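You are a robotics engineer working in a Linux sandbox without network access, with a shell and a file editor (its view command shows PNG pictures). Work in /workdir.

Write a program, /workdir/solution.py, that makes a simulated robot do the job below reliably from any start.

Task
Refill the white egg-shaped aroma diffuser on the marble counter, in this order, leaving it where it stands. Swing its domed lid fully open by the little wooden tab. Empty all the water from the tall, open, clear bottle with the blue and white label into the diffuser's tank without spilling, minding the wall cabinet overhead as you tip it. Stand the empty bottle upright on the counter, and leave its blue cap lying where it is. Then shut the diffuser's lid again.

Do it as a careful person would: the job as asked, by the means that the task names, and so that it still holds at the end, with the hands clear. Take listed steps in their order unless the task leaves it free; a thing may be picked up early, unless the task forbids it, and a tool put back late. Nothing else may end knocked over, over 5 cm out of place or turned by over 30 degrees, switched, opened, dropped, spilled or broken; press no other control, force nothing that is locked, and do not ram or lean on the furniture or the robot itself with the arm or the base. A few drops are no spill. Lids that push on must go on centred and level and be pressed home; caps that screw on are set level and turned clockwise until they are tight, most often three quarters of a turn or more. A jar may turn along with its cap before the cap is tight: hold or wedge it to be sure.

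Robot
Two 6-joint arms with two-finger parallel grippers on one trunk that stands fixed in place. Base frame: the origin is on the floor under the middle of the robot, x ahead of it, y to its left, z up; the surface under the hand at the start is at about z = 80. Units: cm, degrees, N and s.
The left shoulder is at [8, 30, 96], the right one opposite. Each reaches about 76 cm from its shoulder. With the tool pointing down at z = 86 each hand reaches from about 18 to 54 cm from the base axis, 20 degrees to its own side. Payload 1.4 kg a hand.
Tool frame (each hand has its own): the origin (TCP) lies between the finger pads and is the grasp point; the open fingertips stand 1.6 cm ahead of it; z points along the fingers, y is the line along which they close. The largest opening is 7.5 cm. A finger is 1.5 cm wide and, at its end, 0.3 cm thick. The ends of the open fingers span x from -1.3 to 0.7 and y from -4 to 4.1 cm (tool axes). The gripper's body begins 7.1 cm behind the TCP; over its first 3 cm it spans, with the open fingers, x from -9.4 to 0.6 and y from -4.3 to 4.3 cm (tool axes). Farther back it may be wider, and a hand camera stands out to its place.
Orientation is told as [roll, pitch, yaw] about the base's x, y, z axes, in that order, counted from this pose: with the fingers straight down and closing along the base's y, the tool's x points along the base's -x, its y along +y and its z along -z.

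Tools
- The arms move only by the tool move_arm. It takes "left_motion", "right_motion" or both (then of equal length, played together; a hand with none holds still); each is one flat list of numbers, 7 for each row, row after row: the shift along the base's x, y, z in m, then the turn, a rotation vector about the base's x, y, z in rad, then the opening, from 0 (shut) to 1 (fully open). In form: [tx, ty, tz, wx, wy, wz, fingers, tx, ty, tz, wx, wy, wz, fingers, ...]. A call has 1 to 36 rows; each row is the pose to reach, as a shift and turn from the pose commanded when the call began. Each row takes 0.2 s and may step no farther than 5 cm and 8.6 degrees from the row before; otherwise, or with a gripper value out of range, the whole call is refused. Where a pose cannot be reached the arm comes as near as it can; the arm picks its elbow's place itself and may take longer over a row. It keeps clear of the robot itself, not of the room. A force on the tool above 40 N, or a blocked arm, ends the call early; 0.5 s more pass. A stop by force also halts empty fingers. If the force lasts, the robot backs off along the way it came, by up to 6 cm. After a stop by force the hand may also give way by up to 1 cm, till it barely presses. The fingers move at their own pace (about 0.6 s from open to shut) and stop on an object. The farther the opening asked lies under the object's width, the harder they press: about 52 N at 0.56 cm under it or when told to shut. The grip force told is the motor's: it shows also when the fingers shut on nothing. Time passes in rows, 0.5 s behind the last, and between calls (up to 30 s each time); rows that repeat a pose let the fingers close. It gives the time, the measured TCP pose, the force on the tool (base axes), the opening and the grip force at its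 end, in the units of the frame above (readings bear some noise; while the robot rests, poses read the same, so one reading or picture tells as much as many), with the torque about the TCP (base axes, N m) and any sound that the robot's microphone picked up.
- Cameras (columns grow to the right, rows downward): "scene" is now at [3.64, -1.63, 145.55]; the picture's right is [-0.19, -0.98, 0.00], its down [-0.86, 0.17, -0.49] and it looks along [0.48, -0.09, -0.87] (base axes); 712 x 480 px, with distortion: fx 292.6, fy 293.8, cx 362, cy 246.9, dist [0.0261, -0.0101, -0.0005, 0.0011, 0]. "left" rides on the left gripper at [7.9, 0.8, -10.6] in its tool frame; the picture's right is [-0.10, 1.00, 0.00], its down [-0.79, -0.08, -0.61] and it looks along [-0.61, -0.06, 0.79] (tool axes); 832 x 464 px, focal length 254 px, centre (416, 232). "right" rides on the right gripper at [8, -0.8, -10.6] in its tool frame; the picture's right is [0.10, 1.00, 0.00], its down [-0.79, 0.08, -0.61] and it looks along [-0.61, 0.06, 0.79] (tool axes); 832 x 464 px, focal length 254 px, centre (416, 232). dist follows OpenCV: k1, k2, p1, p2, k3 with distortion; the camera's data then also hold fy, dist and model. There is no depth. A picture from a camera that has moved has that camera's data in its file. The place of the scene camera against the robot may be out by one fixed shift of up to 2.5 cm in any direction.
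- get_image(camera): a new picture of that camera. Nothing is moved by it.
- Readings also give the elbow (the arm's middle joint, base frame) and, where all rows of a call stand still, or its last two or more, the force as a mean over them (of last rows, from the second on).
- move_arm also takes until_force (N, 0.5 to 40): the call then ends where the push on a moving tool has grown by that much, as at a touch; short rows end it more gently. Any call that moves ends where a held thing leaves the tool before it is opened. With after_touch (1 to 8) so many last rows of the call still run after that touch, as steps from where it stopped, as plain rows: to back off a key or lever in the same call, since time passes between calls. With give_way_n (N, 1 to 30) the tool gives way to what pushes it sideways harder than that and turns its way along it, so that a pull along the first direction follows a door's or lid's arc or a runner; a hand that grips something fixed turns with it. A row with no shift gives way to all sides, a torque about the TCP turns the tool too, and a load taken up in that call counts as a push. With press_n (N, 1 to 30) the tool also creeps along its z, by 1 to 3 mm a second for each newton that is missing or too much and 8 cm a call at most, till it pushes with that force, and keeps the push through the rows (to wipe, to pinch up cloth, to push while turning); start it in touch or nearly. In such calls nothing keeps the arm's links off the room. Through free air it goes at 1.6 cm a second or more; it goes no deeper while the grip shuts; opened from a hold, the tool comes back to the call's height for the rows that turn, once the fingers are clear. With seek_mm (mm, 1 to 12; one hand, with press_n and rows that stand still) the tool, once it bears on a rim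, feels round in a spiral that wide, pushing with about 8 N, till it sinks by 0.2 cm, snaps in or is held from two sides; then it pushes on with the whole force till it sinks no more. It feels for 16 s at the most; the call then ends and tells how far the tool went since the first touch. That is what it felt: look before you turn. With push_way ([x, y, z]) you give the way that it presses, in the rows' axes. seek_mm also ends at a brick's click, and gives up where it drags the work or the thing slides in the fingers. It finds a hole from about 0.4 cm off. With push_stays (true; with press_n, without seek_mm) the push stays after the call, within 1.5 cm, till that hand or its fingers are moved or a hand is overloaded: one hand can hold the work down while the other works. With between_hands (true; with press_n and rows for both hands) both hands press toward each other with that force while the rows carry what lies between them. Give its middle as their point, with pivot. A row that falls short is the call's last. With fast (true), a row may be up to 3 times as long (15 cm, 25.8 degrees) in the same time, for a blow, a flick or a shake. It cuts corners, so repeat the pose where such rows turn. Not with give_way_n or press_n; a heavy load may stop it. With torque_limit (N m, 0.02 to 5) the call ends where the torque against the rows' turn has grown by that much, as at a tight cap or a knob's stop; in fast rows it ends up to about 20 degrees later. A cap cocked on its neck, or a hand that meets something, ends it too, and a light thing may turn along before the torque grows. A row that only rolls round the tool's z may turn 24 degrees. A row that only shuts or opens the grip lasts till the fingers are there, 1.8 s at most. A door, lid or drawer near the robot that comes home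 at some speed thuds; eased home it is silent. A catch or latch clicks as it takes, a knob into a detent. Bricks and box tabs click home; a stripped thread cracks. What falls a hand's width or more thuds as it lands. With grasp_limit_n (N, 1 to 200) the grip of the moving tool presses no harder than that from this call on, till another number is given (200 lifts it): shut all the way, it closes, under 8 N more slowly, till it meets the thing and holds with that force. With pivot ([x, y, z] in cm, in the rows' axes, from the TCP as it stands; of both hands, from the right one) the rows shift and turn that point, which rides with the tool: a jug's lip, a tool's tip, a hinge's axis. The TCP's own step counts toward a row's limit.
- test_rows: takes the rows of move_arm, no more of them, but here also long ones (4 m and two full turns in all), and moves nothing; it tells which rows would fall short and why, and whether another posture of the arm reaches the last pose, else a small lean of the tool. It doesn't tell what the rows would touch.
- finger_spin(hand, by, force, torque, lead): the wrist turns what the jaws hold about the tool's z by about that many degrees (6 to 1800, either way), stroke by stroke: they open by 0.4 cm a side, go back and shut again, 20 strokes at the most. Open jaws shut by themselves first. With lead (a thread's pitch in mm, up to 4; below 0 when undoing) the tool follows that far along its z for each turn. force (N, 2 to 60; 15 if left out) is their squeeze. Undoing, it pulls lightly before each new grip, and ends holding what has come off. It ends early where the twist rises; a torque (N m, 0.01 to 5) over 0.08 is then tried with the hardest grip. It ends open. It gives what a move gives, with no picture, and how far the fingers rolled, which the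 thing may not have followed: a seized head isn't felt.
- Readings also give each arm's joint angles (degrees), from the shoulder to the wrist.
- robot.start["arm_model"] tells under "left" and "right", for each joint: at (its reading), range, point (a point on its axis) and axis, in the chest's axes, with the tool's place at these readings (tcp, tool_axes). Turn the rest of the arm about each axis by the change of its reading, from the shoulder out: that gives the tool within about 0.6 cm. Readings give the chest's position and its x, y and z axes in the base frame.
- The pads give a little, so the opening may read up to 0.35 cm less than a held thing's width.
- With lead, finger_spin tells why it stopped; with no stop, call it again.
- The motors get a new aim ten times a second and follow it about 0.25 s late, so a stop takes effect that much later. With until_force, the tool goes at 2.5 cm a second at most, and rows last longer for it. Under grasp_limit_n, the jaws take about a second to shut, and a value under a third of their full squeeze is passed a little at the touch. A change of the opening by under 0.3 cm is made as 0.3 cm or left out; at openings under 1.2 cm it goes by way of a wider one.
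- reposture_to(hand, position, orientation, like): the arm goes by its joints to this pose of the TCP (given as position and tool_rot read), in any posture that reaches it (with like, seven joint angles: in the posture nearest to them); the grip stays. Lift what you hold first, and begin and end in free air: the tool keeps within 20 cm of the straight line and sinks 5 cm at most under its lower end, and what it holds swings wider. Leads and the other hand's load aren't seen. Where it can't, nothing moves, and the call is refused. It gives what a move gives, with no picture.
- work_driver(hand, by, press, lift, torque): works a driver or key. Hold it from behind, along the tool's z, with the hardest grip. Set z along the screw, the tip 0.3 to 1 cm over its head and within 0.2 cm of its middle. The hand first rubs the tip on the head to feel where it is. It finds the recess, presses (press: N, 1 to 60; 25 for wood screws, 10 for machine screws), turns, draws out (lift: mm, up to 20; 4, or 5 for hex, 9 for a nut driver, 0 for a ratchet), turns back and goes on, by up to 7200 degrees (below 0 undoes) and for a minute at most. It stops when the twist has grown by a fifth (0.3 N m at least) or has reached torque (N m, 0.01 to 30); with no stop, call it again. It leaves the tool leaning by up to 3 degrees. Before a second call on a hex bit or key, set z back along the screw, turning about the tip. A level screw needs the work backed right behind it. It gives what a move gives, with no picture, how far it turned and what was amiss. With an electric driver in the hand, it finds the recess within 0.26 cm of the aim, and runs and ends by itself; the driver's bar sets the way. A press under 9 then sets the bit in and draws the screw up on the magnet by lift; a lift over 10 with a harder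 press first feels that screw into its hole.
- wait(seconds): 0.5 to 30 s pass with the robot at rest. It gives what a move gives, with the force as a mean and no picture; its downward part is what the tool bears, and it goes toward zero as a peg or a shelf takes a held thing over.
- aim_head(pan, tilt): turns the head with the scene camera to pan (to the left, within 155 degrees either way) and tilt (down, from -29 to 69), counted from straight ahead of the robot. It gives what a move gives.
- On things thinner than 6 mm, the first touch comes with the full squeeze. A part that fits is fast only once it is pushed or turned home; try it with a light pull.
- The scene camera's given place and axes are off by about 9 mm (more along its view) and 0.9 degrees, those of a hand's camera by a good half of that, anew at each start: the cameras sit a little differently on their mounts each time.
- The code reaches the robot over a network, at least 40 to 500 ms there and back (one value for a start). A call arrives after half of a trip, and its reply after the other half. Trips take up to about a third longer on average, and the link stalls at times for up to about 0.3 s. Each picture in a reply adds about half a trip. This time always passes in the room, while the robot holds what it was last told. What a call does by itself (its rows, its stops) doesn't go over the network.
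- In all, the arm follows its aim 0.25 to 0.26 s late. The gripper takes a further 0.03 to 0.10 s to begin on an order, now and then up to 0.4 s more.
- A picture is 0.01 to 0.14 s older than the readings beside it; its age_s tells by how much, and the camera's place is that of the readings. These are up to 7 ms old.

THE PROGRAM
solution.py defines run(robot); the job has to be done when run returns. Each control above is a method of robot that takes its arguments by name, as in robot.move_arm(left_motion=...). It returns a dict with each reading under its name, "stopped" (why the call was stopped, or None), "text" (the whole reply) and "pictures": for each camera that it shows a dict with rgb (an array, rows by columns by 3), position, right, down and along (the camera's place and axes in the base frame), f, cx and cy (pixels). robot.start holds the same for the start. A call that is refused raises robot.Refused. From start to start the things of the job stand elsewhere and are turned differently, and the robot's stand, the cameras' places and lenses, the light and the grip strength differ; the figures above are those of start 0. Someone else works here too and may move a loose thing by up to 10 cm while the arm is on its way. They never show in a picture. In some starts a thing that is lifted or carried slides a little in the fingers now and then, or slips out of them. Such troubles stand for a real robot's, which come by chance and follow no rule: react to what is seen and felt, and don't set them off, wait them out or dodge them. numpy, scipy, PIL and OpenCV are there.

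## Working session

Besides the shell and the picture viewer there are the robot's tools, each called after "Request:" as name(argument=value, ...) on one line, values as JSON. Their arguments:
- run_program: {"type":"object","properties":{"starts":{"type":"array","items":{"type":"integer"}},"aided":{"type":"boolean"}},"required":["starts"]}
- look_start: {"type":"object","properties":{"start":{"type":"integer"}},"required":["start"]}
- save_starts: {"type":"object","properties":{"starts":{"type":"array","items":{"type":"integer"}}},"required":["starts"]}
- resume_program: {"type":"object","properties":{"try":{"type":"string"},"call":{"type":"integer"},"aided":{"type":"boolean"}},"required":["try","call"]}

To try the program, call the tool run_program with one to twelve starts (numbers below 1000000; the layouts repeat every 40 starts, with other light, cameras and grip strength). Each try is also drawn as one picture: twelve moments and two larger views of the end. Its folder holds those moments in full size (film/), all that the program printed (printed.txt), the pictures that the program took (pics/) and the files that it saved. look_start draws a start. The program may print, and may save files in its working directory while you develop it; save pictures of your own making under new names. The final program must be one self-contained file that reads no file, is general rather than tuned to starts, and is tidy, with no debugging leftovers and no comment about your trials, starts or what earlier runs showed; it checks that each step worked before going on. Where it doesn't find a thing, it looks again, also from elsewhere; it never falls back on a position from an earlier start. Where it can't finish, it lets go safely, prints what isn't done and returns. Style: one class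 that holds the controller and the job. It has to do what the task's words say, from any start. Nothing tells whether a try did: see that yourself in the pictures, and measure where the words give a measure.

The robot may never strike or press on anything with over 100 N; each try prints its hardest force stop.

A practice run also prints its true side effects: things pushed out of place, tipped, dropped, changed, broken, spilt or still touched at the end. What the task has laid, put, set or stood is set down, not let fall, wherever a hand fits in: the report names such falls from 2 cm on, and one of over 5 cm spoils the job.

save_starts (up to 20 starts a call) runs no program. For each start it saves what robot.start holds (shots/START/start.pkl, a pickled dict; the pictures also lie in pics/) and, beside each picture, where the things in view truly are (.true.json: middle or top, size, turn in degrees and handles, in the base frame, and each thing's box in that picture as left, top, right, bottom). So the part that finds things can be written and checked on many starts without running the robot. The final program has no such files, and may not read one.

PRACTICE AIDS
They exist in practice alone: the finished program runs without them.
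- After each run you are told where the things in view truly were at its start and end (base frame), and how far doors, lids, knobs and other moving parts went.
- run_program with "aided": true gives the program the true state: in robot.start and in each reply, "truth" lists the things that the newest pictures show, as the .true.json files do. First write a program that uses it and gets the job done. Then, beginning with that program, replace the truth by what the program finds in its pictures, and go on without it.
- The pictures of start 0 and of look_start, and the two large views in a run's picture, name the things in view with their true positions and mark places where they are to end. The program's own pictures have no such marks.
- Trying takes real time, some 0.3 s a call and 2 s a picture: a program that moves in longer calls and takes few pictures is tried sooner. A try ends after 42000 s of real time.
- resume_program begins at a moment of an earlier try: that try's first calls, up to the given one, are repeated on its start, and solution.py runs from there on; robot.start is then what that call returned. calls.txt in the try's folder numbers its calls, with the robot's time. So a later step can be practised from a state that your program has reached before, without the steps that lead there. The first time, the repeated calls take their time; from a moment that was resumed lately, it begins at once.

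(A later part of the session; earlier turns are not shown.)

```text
truly, at the end (base frame, cm): aroma diffuser lid middle [71.9, -6.1, 92.0], turned to -0.0 degrees (shut 0.0, open 105.0); distilled water bottle middle [39.8, -13.2, 89.4], turned 76.0 degrees; aroma diffuser middle [71.9, -6.0, 85.5], turned 3.0 degrees; dressing counter top [34.0, 68.5, 80.0], turned -90.0 degrees; distilled water bottle cap middle [33.0, -20.0, 80.8], turned 90.0 degrees; body lotion bottle pump middle [49.2, -46.4, 99.7], slid to -0.0 (shut 0.0, open 1.4); body lotion bottle middle [50.0, -46.5, 88.7], turned -100.0 degrees; straightener arm middle [45.2, 6.5, 85.1], turned to 9.0 degrees (shut 0.0, open 9.0); hair dryer middle [58.5, 41.5, 83.4], turned -99.0 degrees; heat mat middle [47.0, 6.5, 80.2], turned -90.0 degrees; hair straightener middle [47.3, 6.5, 82.1], turned -90.0 degrees; hair towel middle [35.2, 63.3, 80.3], its own corners [[27.3, 73.6, 80.3], [26.7, 53.9, 80.3], [42.5, 53.2, 80.3], [43.2, 72.8, 80.3]], 100% lying open; hair dryer switch middle [60.7, 45.6, 85.1], turned to -0.0 degrees (shut 0.0, open 50.0); make-up brush middle [66.0, -42.7, 88.4], turned 85.0 degrees; make-up brush middle [64.8, -46.7, 87.4], turned -169.0 degrees; hair spray can cap middle [70.0, -33.5, 100.0], turned -95.0 degrees
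truly, parts that move: aroma diffuser lid turns from 0 (shut) to 105 (open) degrees: -0 at the start, -0 to 105 on the way, -0 at the end; straightener arm turns from 0 (shut) to 9 (open) degrees: 9 at the start, 9 to 9 on the way, 9 at the end; pegs drawer slides from 0 (shut) to 390 (open) mm: 0 at the start, 0 to 0 on the way, 0 at the end; face cloths drawer slides from 0 (shut) to 390 (open) mm: 0 at the start, 0 to 0 on the way, 0 at the end; straightener key slides from 0 (shut) to 3 (open) mm: -0 at the start, -0 to -0 on the way, -0 at the end; body lotion bottle pump slides from 0 (shut) to 14 (open) mm: -0 at the start, -0 to -0 on the way, -0 at the end; hair dryer switch turns from 0 (shut) to 50 (open) degrees: -0 at the start, -0 to -0 on the way, -0 at the end; aroma diffuser key slides from 0 (shut) to 3 (open) mm: -0 at the start, -0 to -0 on the way, -0 at the end
The diffuser is refilled and shut, and the bottle stands on the counter.

start 67: the program ran to its end; ended at 465 s after 275 calls; force stops 0; side effects: none; picture: runs/028_start67/film.png
truly, at the start (base frame, cm): aroma diffuser lid middle [59.7, -18.1, 92.2], turned to -0.0 degrees (shut 0.0, open 105.0); distilled water bottle middle [29.8, -9.9, 89.4], turned 47.0 degrees; aroma diffuser middle [59.3, -18.2, 85.7], turned 101.0 degrees; distilled water bottle cap middle [33.0, -20.0, 80.8], turned 90.0 degrees; body lotion bottle middle [50.0, -46.5, 88.7], turned -100.0 degrees; hair dryer middle [58.5, 41.5, 83.4], turned -99.0 degrees; straightener arm middle [45.2, 6.5, 85.1], turned to 9.0 degrees (shut 0.0, open 9.0); pegs drawer middle [47.0, -31.5, 63.9], slid to 0.0 (shut 0.0, open 39.0); heat mat middle [47.0, 6.5, 80.2], turned -90.0 degrees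; hair straightener middle [47.3, 6.5, 82.1], turned -90.0 degrees; face cloths drawer middle [47.0, 18.5, 63.9], slid to 0.0 (shut 0.0, open 39.0); make-up brush middle [66.0, -42.7, 88.4], turned 85.0 degrees; make-up brush middle [64.8, -46.7, 87.4], turned -169.0 degrees; hair dryer cord middle [68.2, 37.1, 82.2]; straightener key middle [58.0, 6.5, 84.1], slid to -0.0 (shut 0.0, open 0.3); hair spray can middle [70.0, -33.5, 89.8], turned -95.0 degrees
truly, at the end (base frame, cm): aroma diffuser lid middle [59.8, -18.6, 92.2], turned to -0.0 degrees (shut 0.0, open 105.0); distilled water bottle middle [29.7, -9.9, 89.4], turned 42.0 degrees; aroma diffuser middle [59.3, -18.6, 85.8], turned 92.0 degrees; distilled water bottle cap middle [33.0, -20.0, 80.8], turned 90.0 degrees; body lotion bottle pump middle [49.2, -46.4, 99.7], slid to -0.0 (shut 0.0, open 1.4); straightener arm middle [45.2, 6.5, 85.1], turned to 9.0 degrees (shut 0.0, open 9.0); body lotion bottle middle [50.0, -46.5, 88.7], turned -100.0 degrees; heat mat middle [47.0, 6.5, 80.2], turned -90.0 degrees; hair straightener middle [47.3, 6.5, 82.1], turned -90.0 degrees; hair dryer middle [58.5, 41.5, 83.4], turned -99.0 degrees; straightener key middle [58.0, 6.5, 84.1], slid to -0.0 (shut 0.0, open 0.3)
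truly, parts that move: aroma diffuser lid turns from 0 (shut) to 105 (open) degrees: -0 at the start, -0 to 105 on the way, -0 at the end; straightener arm turns from 0 (shut) to 9 (open) degrees: 9 at the start, 9 to 9 on the way, 9 at the end; pegs drawer slides from 0 (shut) to 390 (open) mm: 0 at the start, 0 to 0 on the way, 0 at the end; face cloths drawer slides from 0 (shut) to 390 (open) mm: 0 at the start, 0 to 0 on the way, 0 at the end; straightener key slides from 0 (shut) to 3 (open) mm: -0 at the start, -0 to -0 on the way, -0 at the end; body lotion bottle pump slides from 0 (shut) to 14 (open) mm: -0 at the start, -0 to -0 on the way, -0 at the end; hair dryer switch turns from 0 (shut) to 50 (open) degrees: -0 at the start, -0 to -0 on the way, -0 at the end
Setback: the right arm was held back on its way.
Setback: the fingertips came off the lid.
  STOPPED 154 move_arm stopped in row 6 (right hand): the held thing left the tool; the commanded pose is now the measured one
Setback: the right arm was held back on its way.
Setback: the bottle is not in the fingers.
The diffuser is refilled and shut, and the bottle stands on the counter.

start 73: the program ran to its end; ended at 283 s after 183 calls; force stops 0; side effects: none; picture: runs/028_start73/film.png
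truly, at the start (base frame, cm): aroma diffuser lid middle [63.5, -10.2, 92.0], turned to -0.0 degrees (shut 0.0, open 105.0); distilled water bottle middle [39.6, -14.1, 89.4], turned -131.0 degrees; aroma diffuser middle [63.4, -10.2, 85.5], turned 103.0 degrees; body lotion bottle middle [45.0, -41.5, 88.7], turned -100.0 degrees; body lotion bottle pump middle [44.2, -41.4, 99.7], slid to -0.0 (shut 0.0, open 1.4); straightener arm middle [40.2, 11.5, 85.1], turned to 9.0 degrees (shut 0.0, open 9.0); hair straightener middle [42.3, 11.5, 82.1], turned -90.0 degrees; distilled water bottle cap middle [28.0, -15.0, 80.8], turned 90.0 degrees; heat mat middle [42.0, 11.5, 80.2], turned -90.0 degrees; hair dryer middle [53.5, 46.5, 83.4], turned -99.0 degrees; make-up brush middle [59.8, -41.7, 87.4], turned -169.0 degrees; make-up brush middle [61.0, -37.7, 88.4], turned 85.0 degrees; straightener key middle [53.0, 11.5, 84.1], slid to -0.0 (shut 0.0, open 0.3); brush pot middle [61.0, -40.5, 84.8], turned 90.0 degrees; pegs drawer middle [42.0, -26.5, 63.9], slid to 0.0 (shut 0.0, open 39.0); face cloths drawer middle [42.0, 23.5, 63.9], slid to 0.0 (shut 0.0, open 39.0)
truly, at the end (base frame, cm): aroma diffuser lid middle [63.5, -10.1, 92.0], turned to -0.0 degrees (shut 0.0, open 105.0); distilled water bottle middle [40.0, -13.4, 89.4], turned -135.0 degrees; aroma diffuser middle [63.4, -10.2, 85.5], turned 104.0 degrees; body lotion bottle pump middle [44.2, -41.4, 99.7], slid to -0.0 (shut 0.0, open 1.4); body lotion bottle middle [45.0, -41.5, 88.7], turned -100.0 degrees; distilled water bottle cap middle [28.0, -15.0, 80.8], turned 90.0 degrees; straightener arm middle [40.2, 11.5, 85.1], turned to 9.0 degrees (shut 0.0, open 9.0); hair straightener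 middle [42.3, 11.5, 82.1], turned -90.0 degrees; heat mat middle [42.0, 11.5, 80.2], turned -90.0 degrees; hair dryer middle [53.5, 46.5, 83.4], turned -99.0 degrees; make-up brush middle [59.8, -41.7, 87.4], turned -169.0 degrees; make-up brush middle [61.0, -37.7, 88.4], turned 85.0 degrees; straightener key middle [53.0, 11.5, 84.1], slid to -0.0 (shut 0.0, open 0.3); hair spray can cap middle [65.0, -28.5, 100.0], turned -95.0 degrees; hair dryer switch middle [55.7, 50.6, 85.1], turned to -0.0 degrees (shut 0.0, open 50.0); brush pot middle [61.0, -40.5, 84.8], turned 90.0 degrees
truly, parts that move: aroma diffuser lid turns from 0 (shut) to 105 (open) degrees: -0 at the start, -0 to 105 on the way, -0 at the end; body lotion bottle pump slides from 0 (shut) to 14 (open) mm: -0 at the start, -0 to -0 on the way, -0 at the end; straightener arm turns from 0 (shut) to 9 (open) degrees: 9 at the start, 9 to 9 on the way, 9 at the end; straightener key slides from 0 (shut) to 3 (open) mm: -0 at the start, -0 to -0 on the way, -0 at the end; pegs drawer slides from 0 (shut) to 390 (open) mm: 0 at the start, 0 to 0 on the way, 0 at the end; face cloths drawer slides from 0 (shut) to 390 (open) mm: 0 at the start, 0 to 0 on the way, 0 at the end; hair dryer switch turns from 0 (shut) to 50 (open) degrees: -0 at the start, -0 to -0 on the way, -0 at the end
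The diffuser is refilled and shut, and the bottle stands on the counter.

start 41: the program ran to its end; ended at 295 s after 185 calls; force stops 0; side effects: something was spilt; picture: runs/028_start41/film.png
truly, at the start (base frame, cm): aroma diffuser lid middle [68.7, -16.0, 92.0], turned to -0.0 degrees (shut 0.0, open 105.0); distilled water bottle middle [47.4, -13.7, 89.4], turned 29.0 degrees; aroma diffuser middle [68.6, -16.1, 85.5], turned 156.0 degrees; hair dryer middle [53.5, 36.5, 83.4], turned -99.0 degrees; distilled water bottle cap middle [28.0, -25.0, 80.8], turned 90.0 degrees; body lotion bottle middle [45.0, -51.5, 88.7], turned -100.0 degrees; hair dryer cord middle [63.2, 32.1, 82.2]; pegs drawer middle [42.0, -36.5, 63.9], slid to 0.0 (shut 0.0, open 39.0); hair spray can middle [65.0, -38.5, 89.8], turned -95.0 degrees; make-up brush middle [61.0, -47.7, 88.4], turned 85.0 degrees; straightener arm middle [40.2, 1.5, 85.1], turned to 9.0 degrees (shut 0.0, open 9.0); make-up brush middle [59.8, -51.7, 87.4], turned -169.0 degrees; hair spray can cap middle [65.0, -38.5, 100.0], turned -95.0 degrees; brush pot middle [61.0, -50.5, 84.8], turned 90.0 degrees; hair straightener middle [42.3, 1.5, 82.1], turned -90.0 degrees; heat mat middle [42.0, 1.5, 80.2], turned -90.0 degrees
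truly, at the end (base frame, cm): aroma diffuser lid middle [68.5, -16.4, 92.0], turned to 0.5 degrees (shut 0.0, open 105.0); distilled water bottle middle [45.5, -10.6, 89.4], turned 29.0 degrees; aroma diffuser middle [68.5, -16.5, 85.5], turned 161.0 degrees; dressing counter top [29.0, 63.5, 80.0], turned -90.0 degrees; distilled water bottle cap middle [28.0, -25.0, 80.8], turned 90.0 degrees; body lotion bottle pump middle [44.2, -51.4, 99.7], slid to -0.0 (shut 0.0, open 1.4); hair dryer middle [53.5, 36.5, 83.4], turned -99.0 degrees; body lotion bottle middle [45.0, -51.5, 88.7], turned -100.0 degrees; hair towel middle [30.2, 58.3, 80.3], its own corners [[22.3, 68.6, 80.3], [21.7, 48.9, 80.3], [37.5, 48.2, 80.3], [38.2, 67.8, 80.3]], 100% lying open; hair dryer switch middle [55.7, 40.6, 85.1], turned to -0.0 degrees (shut 0.0, open 50.0); straightener arm middle [40.2, 1.5, 85.1], turned to 9.0 degrees (shut 0.0, open 9.0); hair spray can cap middle [65.0, -38.5, 100.0], turned -95.0 degrees; make-up brush middle [61.0, -47.7, 88.4], turned 85.0 degrees; hair straightener middle [42.3, 1.5, 82.1], turned -90.0 degrees; heat mat middle [42.0, 1.5, 80.2], turned -90.0 degrees; make-up brush middle [59.8, -51.7, 87.4], turned -169.0 degrees
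truly, parts that move: aroma diffuser lid turns from 0 (shut) to 105 (open) degrees: -0 at the start, -0 to 101.1 on the way, 0.5 at the end; pegs drawer slides from 0 (shut) to 390 (open) mm: 0 at the start, 0 to 0 on the way, 0 at the end; straightener arm turns from 0 (shut) to 9 (open) degrees: 9 at the start, 9 to 9 on the way, 9 at the end; face cloths drawer slides from 0 (shut) to 390 (open) mm: 0 at the start, 0 to 0 on the way, 0 at the end; straightener key slides from 0 (shut) to 3 (open) mm: -0 at the start, -0 to -0 on the way, -0 at the end; body lotion bottle pump slides from 0 (shut) to 14 (open) mm: -0 at the start, -0 to -0 on the way, -0 at the end; hair dryer switch turns from 0 (shut) to 50 (open) degrees: -0 at the start, -0 to -0 on the way, -0 at the end; aroma diffuser key slides from 0 (shut) to 3 (open) mm: -0 at the start, -0 to -0 on the way, -0 at the end
The diffuser is refilled and shut, and the bottle stands on the counter.

start 59: the program ran to its end; ended at 293 s after 177 calls; force stops 0; side effects: none; picture: runs/028_start59/film.png
truly, at the start (base frame, cm): aroma diffuser lid middle [55.7, -7.3, 92.0], turned to -0.0 degrees (shut 0.0, open 105.0); distilled water bottle middle [40.7, -8.5, 89.4], turned 12.0 degrees; aroma diffuser middle [55.6, -7.3, 85.5], turned 102.0 degrees; body lotion bottle middle [45.0, -41.5, 88.7], turned -100.0 degrees; body lotion bottle pump middle [44.2, -41.4, 99.7], slid to -0.0 (shut 0.0, open 1.4); straightener arm middle [40.2, 11.5, 85.1], turned to 9.0 degrees (shut 0.0, open 9.0); distilled water bottle cap middle [28.0, -15.0, 80.8], turned 90.0 degrees; hair straightener middle [42.3, 11.5, 82.1], turned -90.0 degrees; heat mat middle [42.0, 11.5, 80.2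], turned -90.0 degrees; hair dryer middle [53.5, 46.5, 83.4], turned -99.0 degrees; make-up brush middle [61.0, -37.7, 88.4], turned 85.0 degrees; make-up brush middle [59.8, -41.7, 87.4], turned -169.0 degrees; straightener key middle [53.0, 11.5, 84.1], slid to -0.0 (shut 0.0, open 0.3); brush pot middle [61.0, -40.5, 84.8], turned 90.0 degrees; pegs drawer middle [42.0, -26.5, 63.9], slid to 0.0 (shut 0.0, open 39.0); hair spray can middle [65.0, -28.5, 89.8], turned -95.0 degrees
truly, at the end (base frame, cm): aroma diffuser lid middle [55.7, -7.3, 92.0], turned to -0.0 degrees (shut 0.0, open 105.0); distilled water bottle middle [41.0, -7.6, 89.4], turned 14.0 degrees; aroma diffuser middle [55.6, -7.3, 85.5], turned 102.0 degrees; body lotion bottle pump middle [44.2, -41.4, 99.7], slid to -0.0 (shut 0.0, open 1.4); body lotion bottle middle [45.0, -41.5, 88.7], turned -100.0 degrees; distilled water bottle cap middle [28.0, -15.0, 80.8], turned 90.0 degrees; straightener arm middle [40.2, 11.5, 85.1], turned to 9.0 degrees (shut 0.0, open 9.0); hair straightener middle [42.3, 11.5, 82.1], turned -90.0 degrees; heat mat middle [42.0, 11.5, 80.2], turned -90.0 degrees; hair dryer middle [53.5, 46.5, 83.4], turned -99.0 degrees; make-up brush middle [59.8, -41.7, 87.4], turned -169.0 degrees; make-up brush middle [61.0, -37.7, 88.4], turned 85.0 degrees; straightener key middle [53.0, 11.5, 84.1], slid to -0.0 (shut 0.0, open 0.3); hair spray can cap middle [65.0, -28.5, 100.0], turned -95.0 degrees; hair dryer switch middle [55.7, 50.6, 85.1], turned to -0.0 degrees (shut 0.0, open 50.0); brush pot middle [61.0, -40.5, 84.8], turned 90.0 degrees
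truly, parts that move: aroma diffuser lid turns from 0 (shut) to 105 (open) degrees: -0 at the start, -0 to 105 on the way, -0 at the end; body lotion bottle pump slides from 0 (shut) to 14 (open) mm: -0 at the start, -0 to -0 on the way, -0 at the end; straightener arm turns from 0 (shut) to 9 (open) degrees: 9 at the start, 9 to 9 on the way, 9 at the end; straightener key slides from 0 (shut) to 3 (open) mm: -0 at the start, -0 to -0 on the way, -0 at the end; pegs drawer slides from 0 (shut) to 390 (open) mm: 0 at the start, 0 to 0 on the way, 0 at the end; face cloths drawer slides from 0 (shut) to 390 (open) mm: 0 at the start, 0 to 0 on the way, 0 at the end; hair dryer switch turns from 0 (shut) to 50 (open) degrees: -0 at the start, -0 to -0 on the way, -0 at the end; aroma diffuser key slides from 0 (shut) to 3 (open) mm: -0 at the start, -0 to -0 on the way, -0 at the end
The diffuser is refilled and shut, and the bottle stands on the counter.

start 68: the program ran to its end; ended at 290 s after 184 calls; force stops 0; side effects: spilled 4 ml or g; something was spilt; picture: runs/028_start68/film.png
truly, at the start (base frame, cm): aroma diffuser lid middle [66.8, -7.6, 92.0], turned to -0.0 degrees (shut 0.0, open 105.0); distilled water bottle middle [35.4, -15.4, 89.4], turned 74.0 degrees; aroma diffuser middle [66.8, -7.7, 85.5], turned 163.0 degrees; body lotion bottle middle [45.0, -41.5, 88.7], turned -100.0 degrees; body lotion bottle pump middle [44.2, -41.4, 99.7], slid to -0.0 (shut 0.0, open 1.4); straightener arm middle [40.2, 11.5, 85.1], turned to 9.0 degrees (shut 0.0, open 9.0); hair straightener middle [42.3, 11.5, 82.1], turned -90.0 degrees; heat mat middle [42.0, 11.5, 80.2], turned -90.0 degrees; distilled water bottle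 cap middle [28.0, -15.0, 80.8], turned 90.0 degrees; hair dryer middle [53.5, 46.5, 83.4], turned -99.0 degrees; make-up brush middle [59.8, -41.7, 87.4], turned -169.0 degrees; straightener key middle [53.0, 11.5, 84.1], slid to -0.0 (shut 0.0, open 0.3); brush pot middle [61.0, -40.5, 84.8], turned 90.0 degrees; pegs drawer middle [42.0, -26.5, 63.9], slid to 0.0 (shut 0.0, open 39.0); hair spray can middle [65.0, -28.5, 89.8], turned -95.0 degrees; face cloths drawer middle [42.0, 23.5, 63.9], slid to 0.0 (shut 0.0, open 39.0)
truly, at the end (base frame, cm): aroma diffuser lid middle [66.9, -7.6, 92.0], turned to -0.0 degrees (shut 0.0, open 105.0); distilled water bottle middle [35.8, -14.9, 89.4], turned 74.0 degrees; aroma diffuser middle [66.8, -7.7, 85.5], turned 163.0 degrees; dressing counter top [29.0, 73.5, 80.0], turned -90.0 degrees; body lotion bottle pump middle [44.2, -41.4, 99.7], slid to -0.0 (shut 0.0, open 1.4); body lotion bottle middle [45.0, -41.5, 88.7], turned -100.0 degrees; distilled water bottle cap middle [28.0, -15.0, 80.8], turned 90.0 degrees; straightener arm middle [40.2, 11.5, 85.1], turned to 9.0 degrees (shut 0.0, open 9.0); hair straightener middle [42.3, 11.5, 82.1], turned -90.0 degrees; heat mat middle [42.0, 11.5, 80.2], turned -90.0 degrees; hair dryer middle [53.5, 46.5, 83.4], turned -99.0 degrees; make-up brush middle [59.8, -41.7, 87.4], turned -169.0 degrees; make-up brush middle [61.0, -37.7, 88.4], turned 85.0 degrees; straightener key middle [53.0, 11.5, 84.1], slid to -0.0 (shut 0.0, open 0.3); hair spray can cap middle [65.0, -28.5, 100.0], turned -95.0 degrees; hair dryer switch middle [55.7, 50.6, 85.1], turned to -0.0 degrees (shut 0.0, open 50.0)
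truly, parts that move: aroma diffuser lid turns from 0 (shut) to 105 (open) degrees: -0 at the start, -0 to 105 on the way, -0 at the end; body lotion bottle pump slides from 0 (shut) to 14 (open) mm: -0 at the start, -0 to -0 on the way, -0 at the end; straightener arm turns from 0 (shut) to 9 (open) degrees: 9 at the start, 9 to 9 on the way, 9 at the end; straightener key slides from 0 (shut) to 3 (open) mm: -0 at the start, -0 to -0 on the way, -0 at the end; pegs drawer slides from 0 (shut) to 390 (open) mm: 0 at the start, 0 to 0 on the way, 0 at the end; face cloths drawer slides from 0 (shut) to 390 (open) mm: 0 at the start, 0 to 0 on the way, 0 at the end; hair dryer switch turns from 0 (shut) to 50 (open) degrees: -0 at the start, -0 to -0 on the way, -0 at the end; aroma diffuser key slides from 0 (shut) to 3 (open) mm: -0 at the start, -0 to -0 on the way, -0 at the end
The diffuser is refilled and shut, and the bottle stands on the counter.

start 45: the program ran to its end; ended at 254 s after 177 calls; force stops 0; side effects: water bottle tipped; picture: runs/028_start45/film.png
truly, at the start (base frame, cm): aroma diffuser lid middle [68.8, -10.9, 92.0], turned to -0.0 degrees (shut 0.0, open 105.0); distilled water bottle middle [52.8, -15.2, 89.4], turned 135.0 degrees; aroma diffuser middle [68.8, -10.8, 85.5], turned 22.0 degrees; distilled water bottle cap middle [33.0, -20.0, 80.8], turned 90.0 degrees; body lotion bottle middle [50.0, -46.5, 88.7], turned -100.0 degrees; hair dryer middle [58.5, 41.5, 83.4], turned -99.0 degrees; straightener arm middle [45.2, 6.5, 85.1], turned to 9.0 degrees (shut 0.0, open 9.0); pegs drawer middle [47.0, -31.5, 63.9], slid to 0.0 (shut 0.0, open 39.0); heat mat middle [47.0, 6.5, 80.2], turned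 -90.0 degrees; hair straightener middle [47.3, 6.5, 82.1], turned -90.0 degrees; face cloths drawer middle [47.0, 18.5, 63.9], slid to 0.0 (shut 0.0, open 39.0); make-up brush middle [64.8, -46.7, 87.4], turned -169.0 degrees; hair dryer cord middle [68.2, 37.1, 82.2]; straightener key middle [58.0, 6.5, 84.1], slid to -0.0 (shut 0.0, open 0.3); hair spray can middle [70.0, -33.5, 89.8], turned -95.0 degrees; brush pot middle [66.0, -45.5, 84.8], turned 90.0 degrees
truly, at the end (base frame, cm): aroma diffuser lid middle [66.2, -4.6, 95.6], turned to 105.0 degrees (shut 0.0, open 105.0); distilled water bottle middle [54.6, -3.3, 84.5], turned 166.0 degrees; aroma diffuser middle [69.3, -10.8, 85.5], turned 27.0 degrees; distilled water bottle cap middle [33.0, -20.0, 80.8], turned 90.0 degrees; body lotion bottle pump middle [49.2, -46.4, 99.7], slid to -0.0 (shut 0.0, open 1.4); straightener arm middle [45.2, 6.5, 85.1], turned to 9.0 degrees (shut 0.0, open 9.0); body lotion bottle middle [50.0, -46.5, 88.7], turned -100.0 degrees; hair straightener middle [47.3, 6.5, 82.1], turned -90.0 degrees; heat mat middle [47.0, 6.5, 80.2], turned -90.0 degrees; hair dryer middle [58.5, 41.5, 83.4], turned -99.0 degrees; straightener key middle [58.0, 6.5, 84.1], slid to -0.0 (shut 0.0, open 0.3); hair spray can cap middle [70.0, -33.5, 100.0], turned -95.0 degrees
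truly, parts that move: aroma diffuser lid turns from 0 (shut) to 105 (open) degrees: -0 at the start, -0 to 105 on the way, 105 at the end; straightener arm turns from 0 (shut) to 9 (open) degrees: 9 at the start, 9 to 9 on the way, 9 at the end; pegs drawer slides from 0 (shut) to 390 (open) mm: 0 at the start, 0 to 0 on the way, 0 at the end; face cloths drawer slides from 0 (shut) to 390 (open) mm: 0 at the start, 0 to 0 on the way, 0 at the end; straightener key slides from 0 (shut) to 3 (open) mm: -0 at the start, -0 to -0 on the way, -0 at the end; body lotion bottle pump slides from 0 (shut) to 14 (open) mm: -0 at the start, -0 to -0 on the way, -0 at the end; hair dryer switch turns from 0 (shut) to 50 (open) degrees: -0 at the start, -0 to -0 on the way, -0 at the end; aroma diffuser key slides from 0 (shut) to 3 (open) mm: -0 at the start, -0 to -0 on the way, -0 at the end
Setback: the bottle is not to be seen.
Setback: the bottle is not to be seen.
Setback: the bottle is not to be seen.
Setback: the bottle is not to be seen.
Setback: the bottle is not to be seen.
Setback: the bottle is not to be seen.
Setback: the bottle is not to be seen.
Setback: the bottle is not to be seen.
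Setback: the bottle is not to be seen.
Setback: the bottle is not to be seen.
Setback: the bottle is not to be seen.
Setback: the bottle is not to be seen.
Setback: the bottle is not to be seen.
Setback: the bottle is not to be seen.
Setback: the bottle is not to be seen.
Setback: the bottle is not to be seen.
Setback: the bottle is not to be seen.
Setback: the bottle is not to be seen.
Not done: the bottle is not emptied, the bottle is not seen standing, the lid is not shut.

start 54: the program ran to its end; ended at 331 s after 184 calls; force stops 0; side effects: none; picture: runs/028_start54/film.png
truly, at the start (base frame, cm): aroma diffuser lid middle [57.1, -14.9, 92.0], turned to -0.0 degrees (shut 0.0, open 105.0); distilled water bottle middle [32.8, -5.0, 89.4], turned -143.0 degrees; aroma diffuser middle [57.2, -14.9, 85.5], turned -96.0 degrees; body lotion bottle middle [45.0, -41.5, 88.7], turned -100.0 degrees; body lotion bottle pump middle [44.2, -41.4, 99.7], slid to -0.0 (shut 0.0, open 1.4); straightener arm middle [40.2, 11.5, 85.1], turned to 9.0 degrees (shut 0.0, open 9.0); hair straightener middle [42.3, 11.5, 82.1], turned -90.0 degrees; heat mat middle [42.0, 11.5, 80.2], turned -90.0 degrees; aroma diffuser key middle [50.8, -14.3, 82.0], slid to -0.0 (shut 0.0, open 0.3); distilled water bottle cap middle [28.0, -15.0, 80.8], turned 90.0 degrees; hair dryer middle [53.5, 46.5, 83.4], turned -99.0 degrees; make-up brush middle [59.8, -41.7, 87.4], turned -169.0 degrees; straightener key middle [53.0, 11.5, 84.1], slid to -0.0 (shut 0.0, open 0.3); brush pot middle [61.0, -40.5, 84.8], turned 90.0 degrees; pegs drawer middle [42.0, -26.5, 63.9], slid to 0.0 (shut 0.0, open 39.0); hair spray can middle [65.0, -28.5, 89.8],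 turned -95.0 degrees
truly, at the end (base frame, cm): aroma diffuser lid middle [57.1, -14.9, 92.0], turned to -0.0 degrees (shut 0.0, open 105.0); distilled water bottle middle [32.7, -4.4, 89.4], turned -143.0 degrees; aroma diffuser middle [57.2, -14.9, 85.5], turned -95.0 degrees; body lotion bottle pump middle [44.2, -41.4, 99.7], slid to -0.0 (shut 0.0, open 1.4); body lotion bottle middle [45.0, -41.5, 88.7], turned -100.0 degrees; distilled water bottle cap middle [28.0, -15.0, 80.8], turned 90.0 degrees; straightener arm middle [40.2, 11.5, 85.1], turned to 9.0 degrees (shut 0.0, open 9.0); hair straightener middle [42.3, 11.5, 82.1], turned -90.0 degrees; heat mat middle [42.0, 11.5, 80.2], turned -90.0 degrees; hair dryer middle [53.5, 46.5, 83.4], turned -99.0 degrees; aroma diffuser key middle [50.8, -14.3, 82.0], slid to -0.0 (shut 0.0, open 0.3); make-up brush middle [59.8, -41.7, 87.4], turned -169.0 degrees; make-up brush middle [61.0, -37.7, 88.4], turned 85.0 degrees; straightener key middle [53.0, 11.5, 84.1], slid to -0.0 (shut 0.0, open 0.3); hair spray can cap middle [65.0, -28.5, 100.0], turned -95.0 degrees; hair dryer switch middle [55.7, 50.6, 85.1], turned to -0.0 degrees (shut 0.0, open 50.0)
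truly, parts that move: aroma diffuser lid turns from 0 (shut) to 105 (open) degrees: -0 at the start, -0 to 105 on the way, -0 at the end; body lotion bottle pump slides from 0 (shut) to 14 (open) mm: -0 at the start, -0 to -0 on the way, -0 at the end; straightener arm turns from 0 (shut) to 9 (open) degrees: 9 at the start, 9 to 9 on the way, 9 at the end; aroma diffuser key slides from 0 (shut) to 3 (open) mm: -0 at the start, -0 to -0 on the way, -0 at the end; straightener key slides from 0 (shut) to 3 (open) mm: -0 at the start, -0 to -0 on the way, -0 at the end; pegs drawer slides from 0 (shut) to 390 (open) mm: 0 at the start, 0 to 0 on the way, 0 at the end; face cloths drawer slides from 0 (shut) to 390 (open) mm: 0 at the start, 0 to 0 on the way, 0 at the end; hair dryer switch turns from 0 (shut) to 50 (open) degrees: -0 at the start, -0 to -0 on the way, -0 at the end
The diffuser is refilled and shut, and the bottle stands on the counter.

start 72: the program ran to its end; ended at 352 s after 174 calls; force stops 0; side effects: none; picture: runs/028_start72/film.png
truly, at the start (base frame, cm): aroma diffuser lid middle [59.5, -15.6, 92.0], turned to -0.0 degrees (shut 0.0, open 105.0); distilled water bottle middle [34.0, -7.8, 89.4], turned -29.0 degrees; aroma diffuser middle [59.6, -15.6, 85.5], turned -90.0 degrees; distilled water bottle cap middle [33.0, -20.0, 80.8], turned 90.0 degrees; body lotion bottle middle [50.0, -46.5, 88.7], turned -100.0 degrees; hair dryer middle [58.5, 41.5, 83.4], turned -99.0 degrees; aroma diffuser key middle [53.2, -15.7, 82.0], slid to -0.0 (shut 0.0, open 0.3); straightener arm middle [45.2, 6.5, 85.1], turned to 9.0 degrees (shut 0.0, open 9.0); pegs drawer middle [47.0, -31.5, 63.9], slid to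 0.0 (shut 0.0, open 39.0); heat mat middle [47.0, 6.5, 80.2], turned -90.0 degrees; hair straightener middle [47.3, 6.5, 82.1], turned -90.0 degrees; face cloths drawer middle [47.0, 18.5, 63.9], slid to 0.0 (shut 0.0, open 39.0); make-up brush middle [66.0, -42.7, 88.4], turned 85.0 degrees; make-up brush middle [64.8, -46.7, 87.4], turned -169.0 degrees; hair dryer cord middle [68.2, 37.1, 82.2]; straightener key middle [58.0, 6.5, 84.1], slid to -0.0 (shut 0.0, open 0.3)
truly, at the end (base frame, cm): aroma diffuser lid middle [59.6, -15.4, 92.0], turned to -0.0 degrees (shut 0.0, open 105.0); distilled water bottle middle [34.4, -8.5, 89.4], turned -22.0 degrees; aroma diffuser middle [59.7, -15.4, 85.5], turned -92.0 degrees; dressing counter top [34.0, 68.5, 80.0], turned -90.0 degrees; distilled water bottle cap middle [33.0, -20.0, 80.8], turned 90.0 degrees; body lotion bottle pump middle [49.2, -46.4, 99.7], slid to -0.0 (shut 0.0, open 1.4); body lotion bottle middle [50.0, -46.5, 88.7], turned -100.0 degrees; straightener arm middle [45.2, 6.5, 85.1], turned to 9.0 degrees (shut 0.0, open 9.0); hair dryer middle [58.5, 41.5, 83.4], turned -99.0 degrees; aroma diffuser key middle [53.3, -15.2, 82.0], slid to -0.0 (shut 0.0, open 0.3); hair towel middle [35.2, 63.3, 80.3], its own corners [[27.3, 73.6, 80.3], [26.7, 53.9, 80.3], [42.5, 53.2, 80.3], [43.2, 72.8, 80.3]], 100% lying open; heat mat middle [47.0, 6.5, 80.2], turned -90.0 degrees; hair straightener middle [47.3, 6.5, 82.1], turned -90.0 degrees; hair dryer switch middle [60.7, 45.6, 85.1], turned to -0.0 degrees (shut 0.0, open 50.0); make-up brush middle [66.0, -42.7, 88.4], turned 85.0 degrees; make-up brush middle [64.8, -46.7, 87.4], turned -169.0 degrees
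truly, parts that move: aroma diffuser lid turns from 0 (shut) to 105 (open) degrees: -0 at the start, -0 to 105 on the way, -0 at the end; aroma diffuser key slides from 0 (shut) to 3 (open) mm: -0 at the start, -0 to -0 on the way, -0 at the end; straightener arm turns from 0 (shut) to 9 (open) degrees: 9 at the start, 9 to 9 on the way, 9 at the end; pegs drawer slides from 0 (shut) to 390 (open) mm: 0 at the start, 0 to 0 on the way, 0 at the end; face cloths drawer slides from 0 (shut) to 390 (open) mm: 0 at the start, 0 to 0 on the way, 0 at the end; straightener key slides from 0 (shut) to 3 (open) mm: -0 at the start, -0 to -0 on the way, -0 at the end; body lotion bottle pump slides from 0 (shut) to 14 (open) mm: -0 at the start, -0 to -0 on the way, -0 at the end; hair dryer switch turns from 0 (shut) to 50 (open) degrees: -0 at the start, -0 to -0 on the way, -0 at the end
The diffuser is refilled and shut, and the bottle stands on the counter.
```

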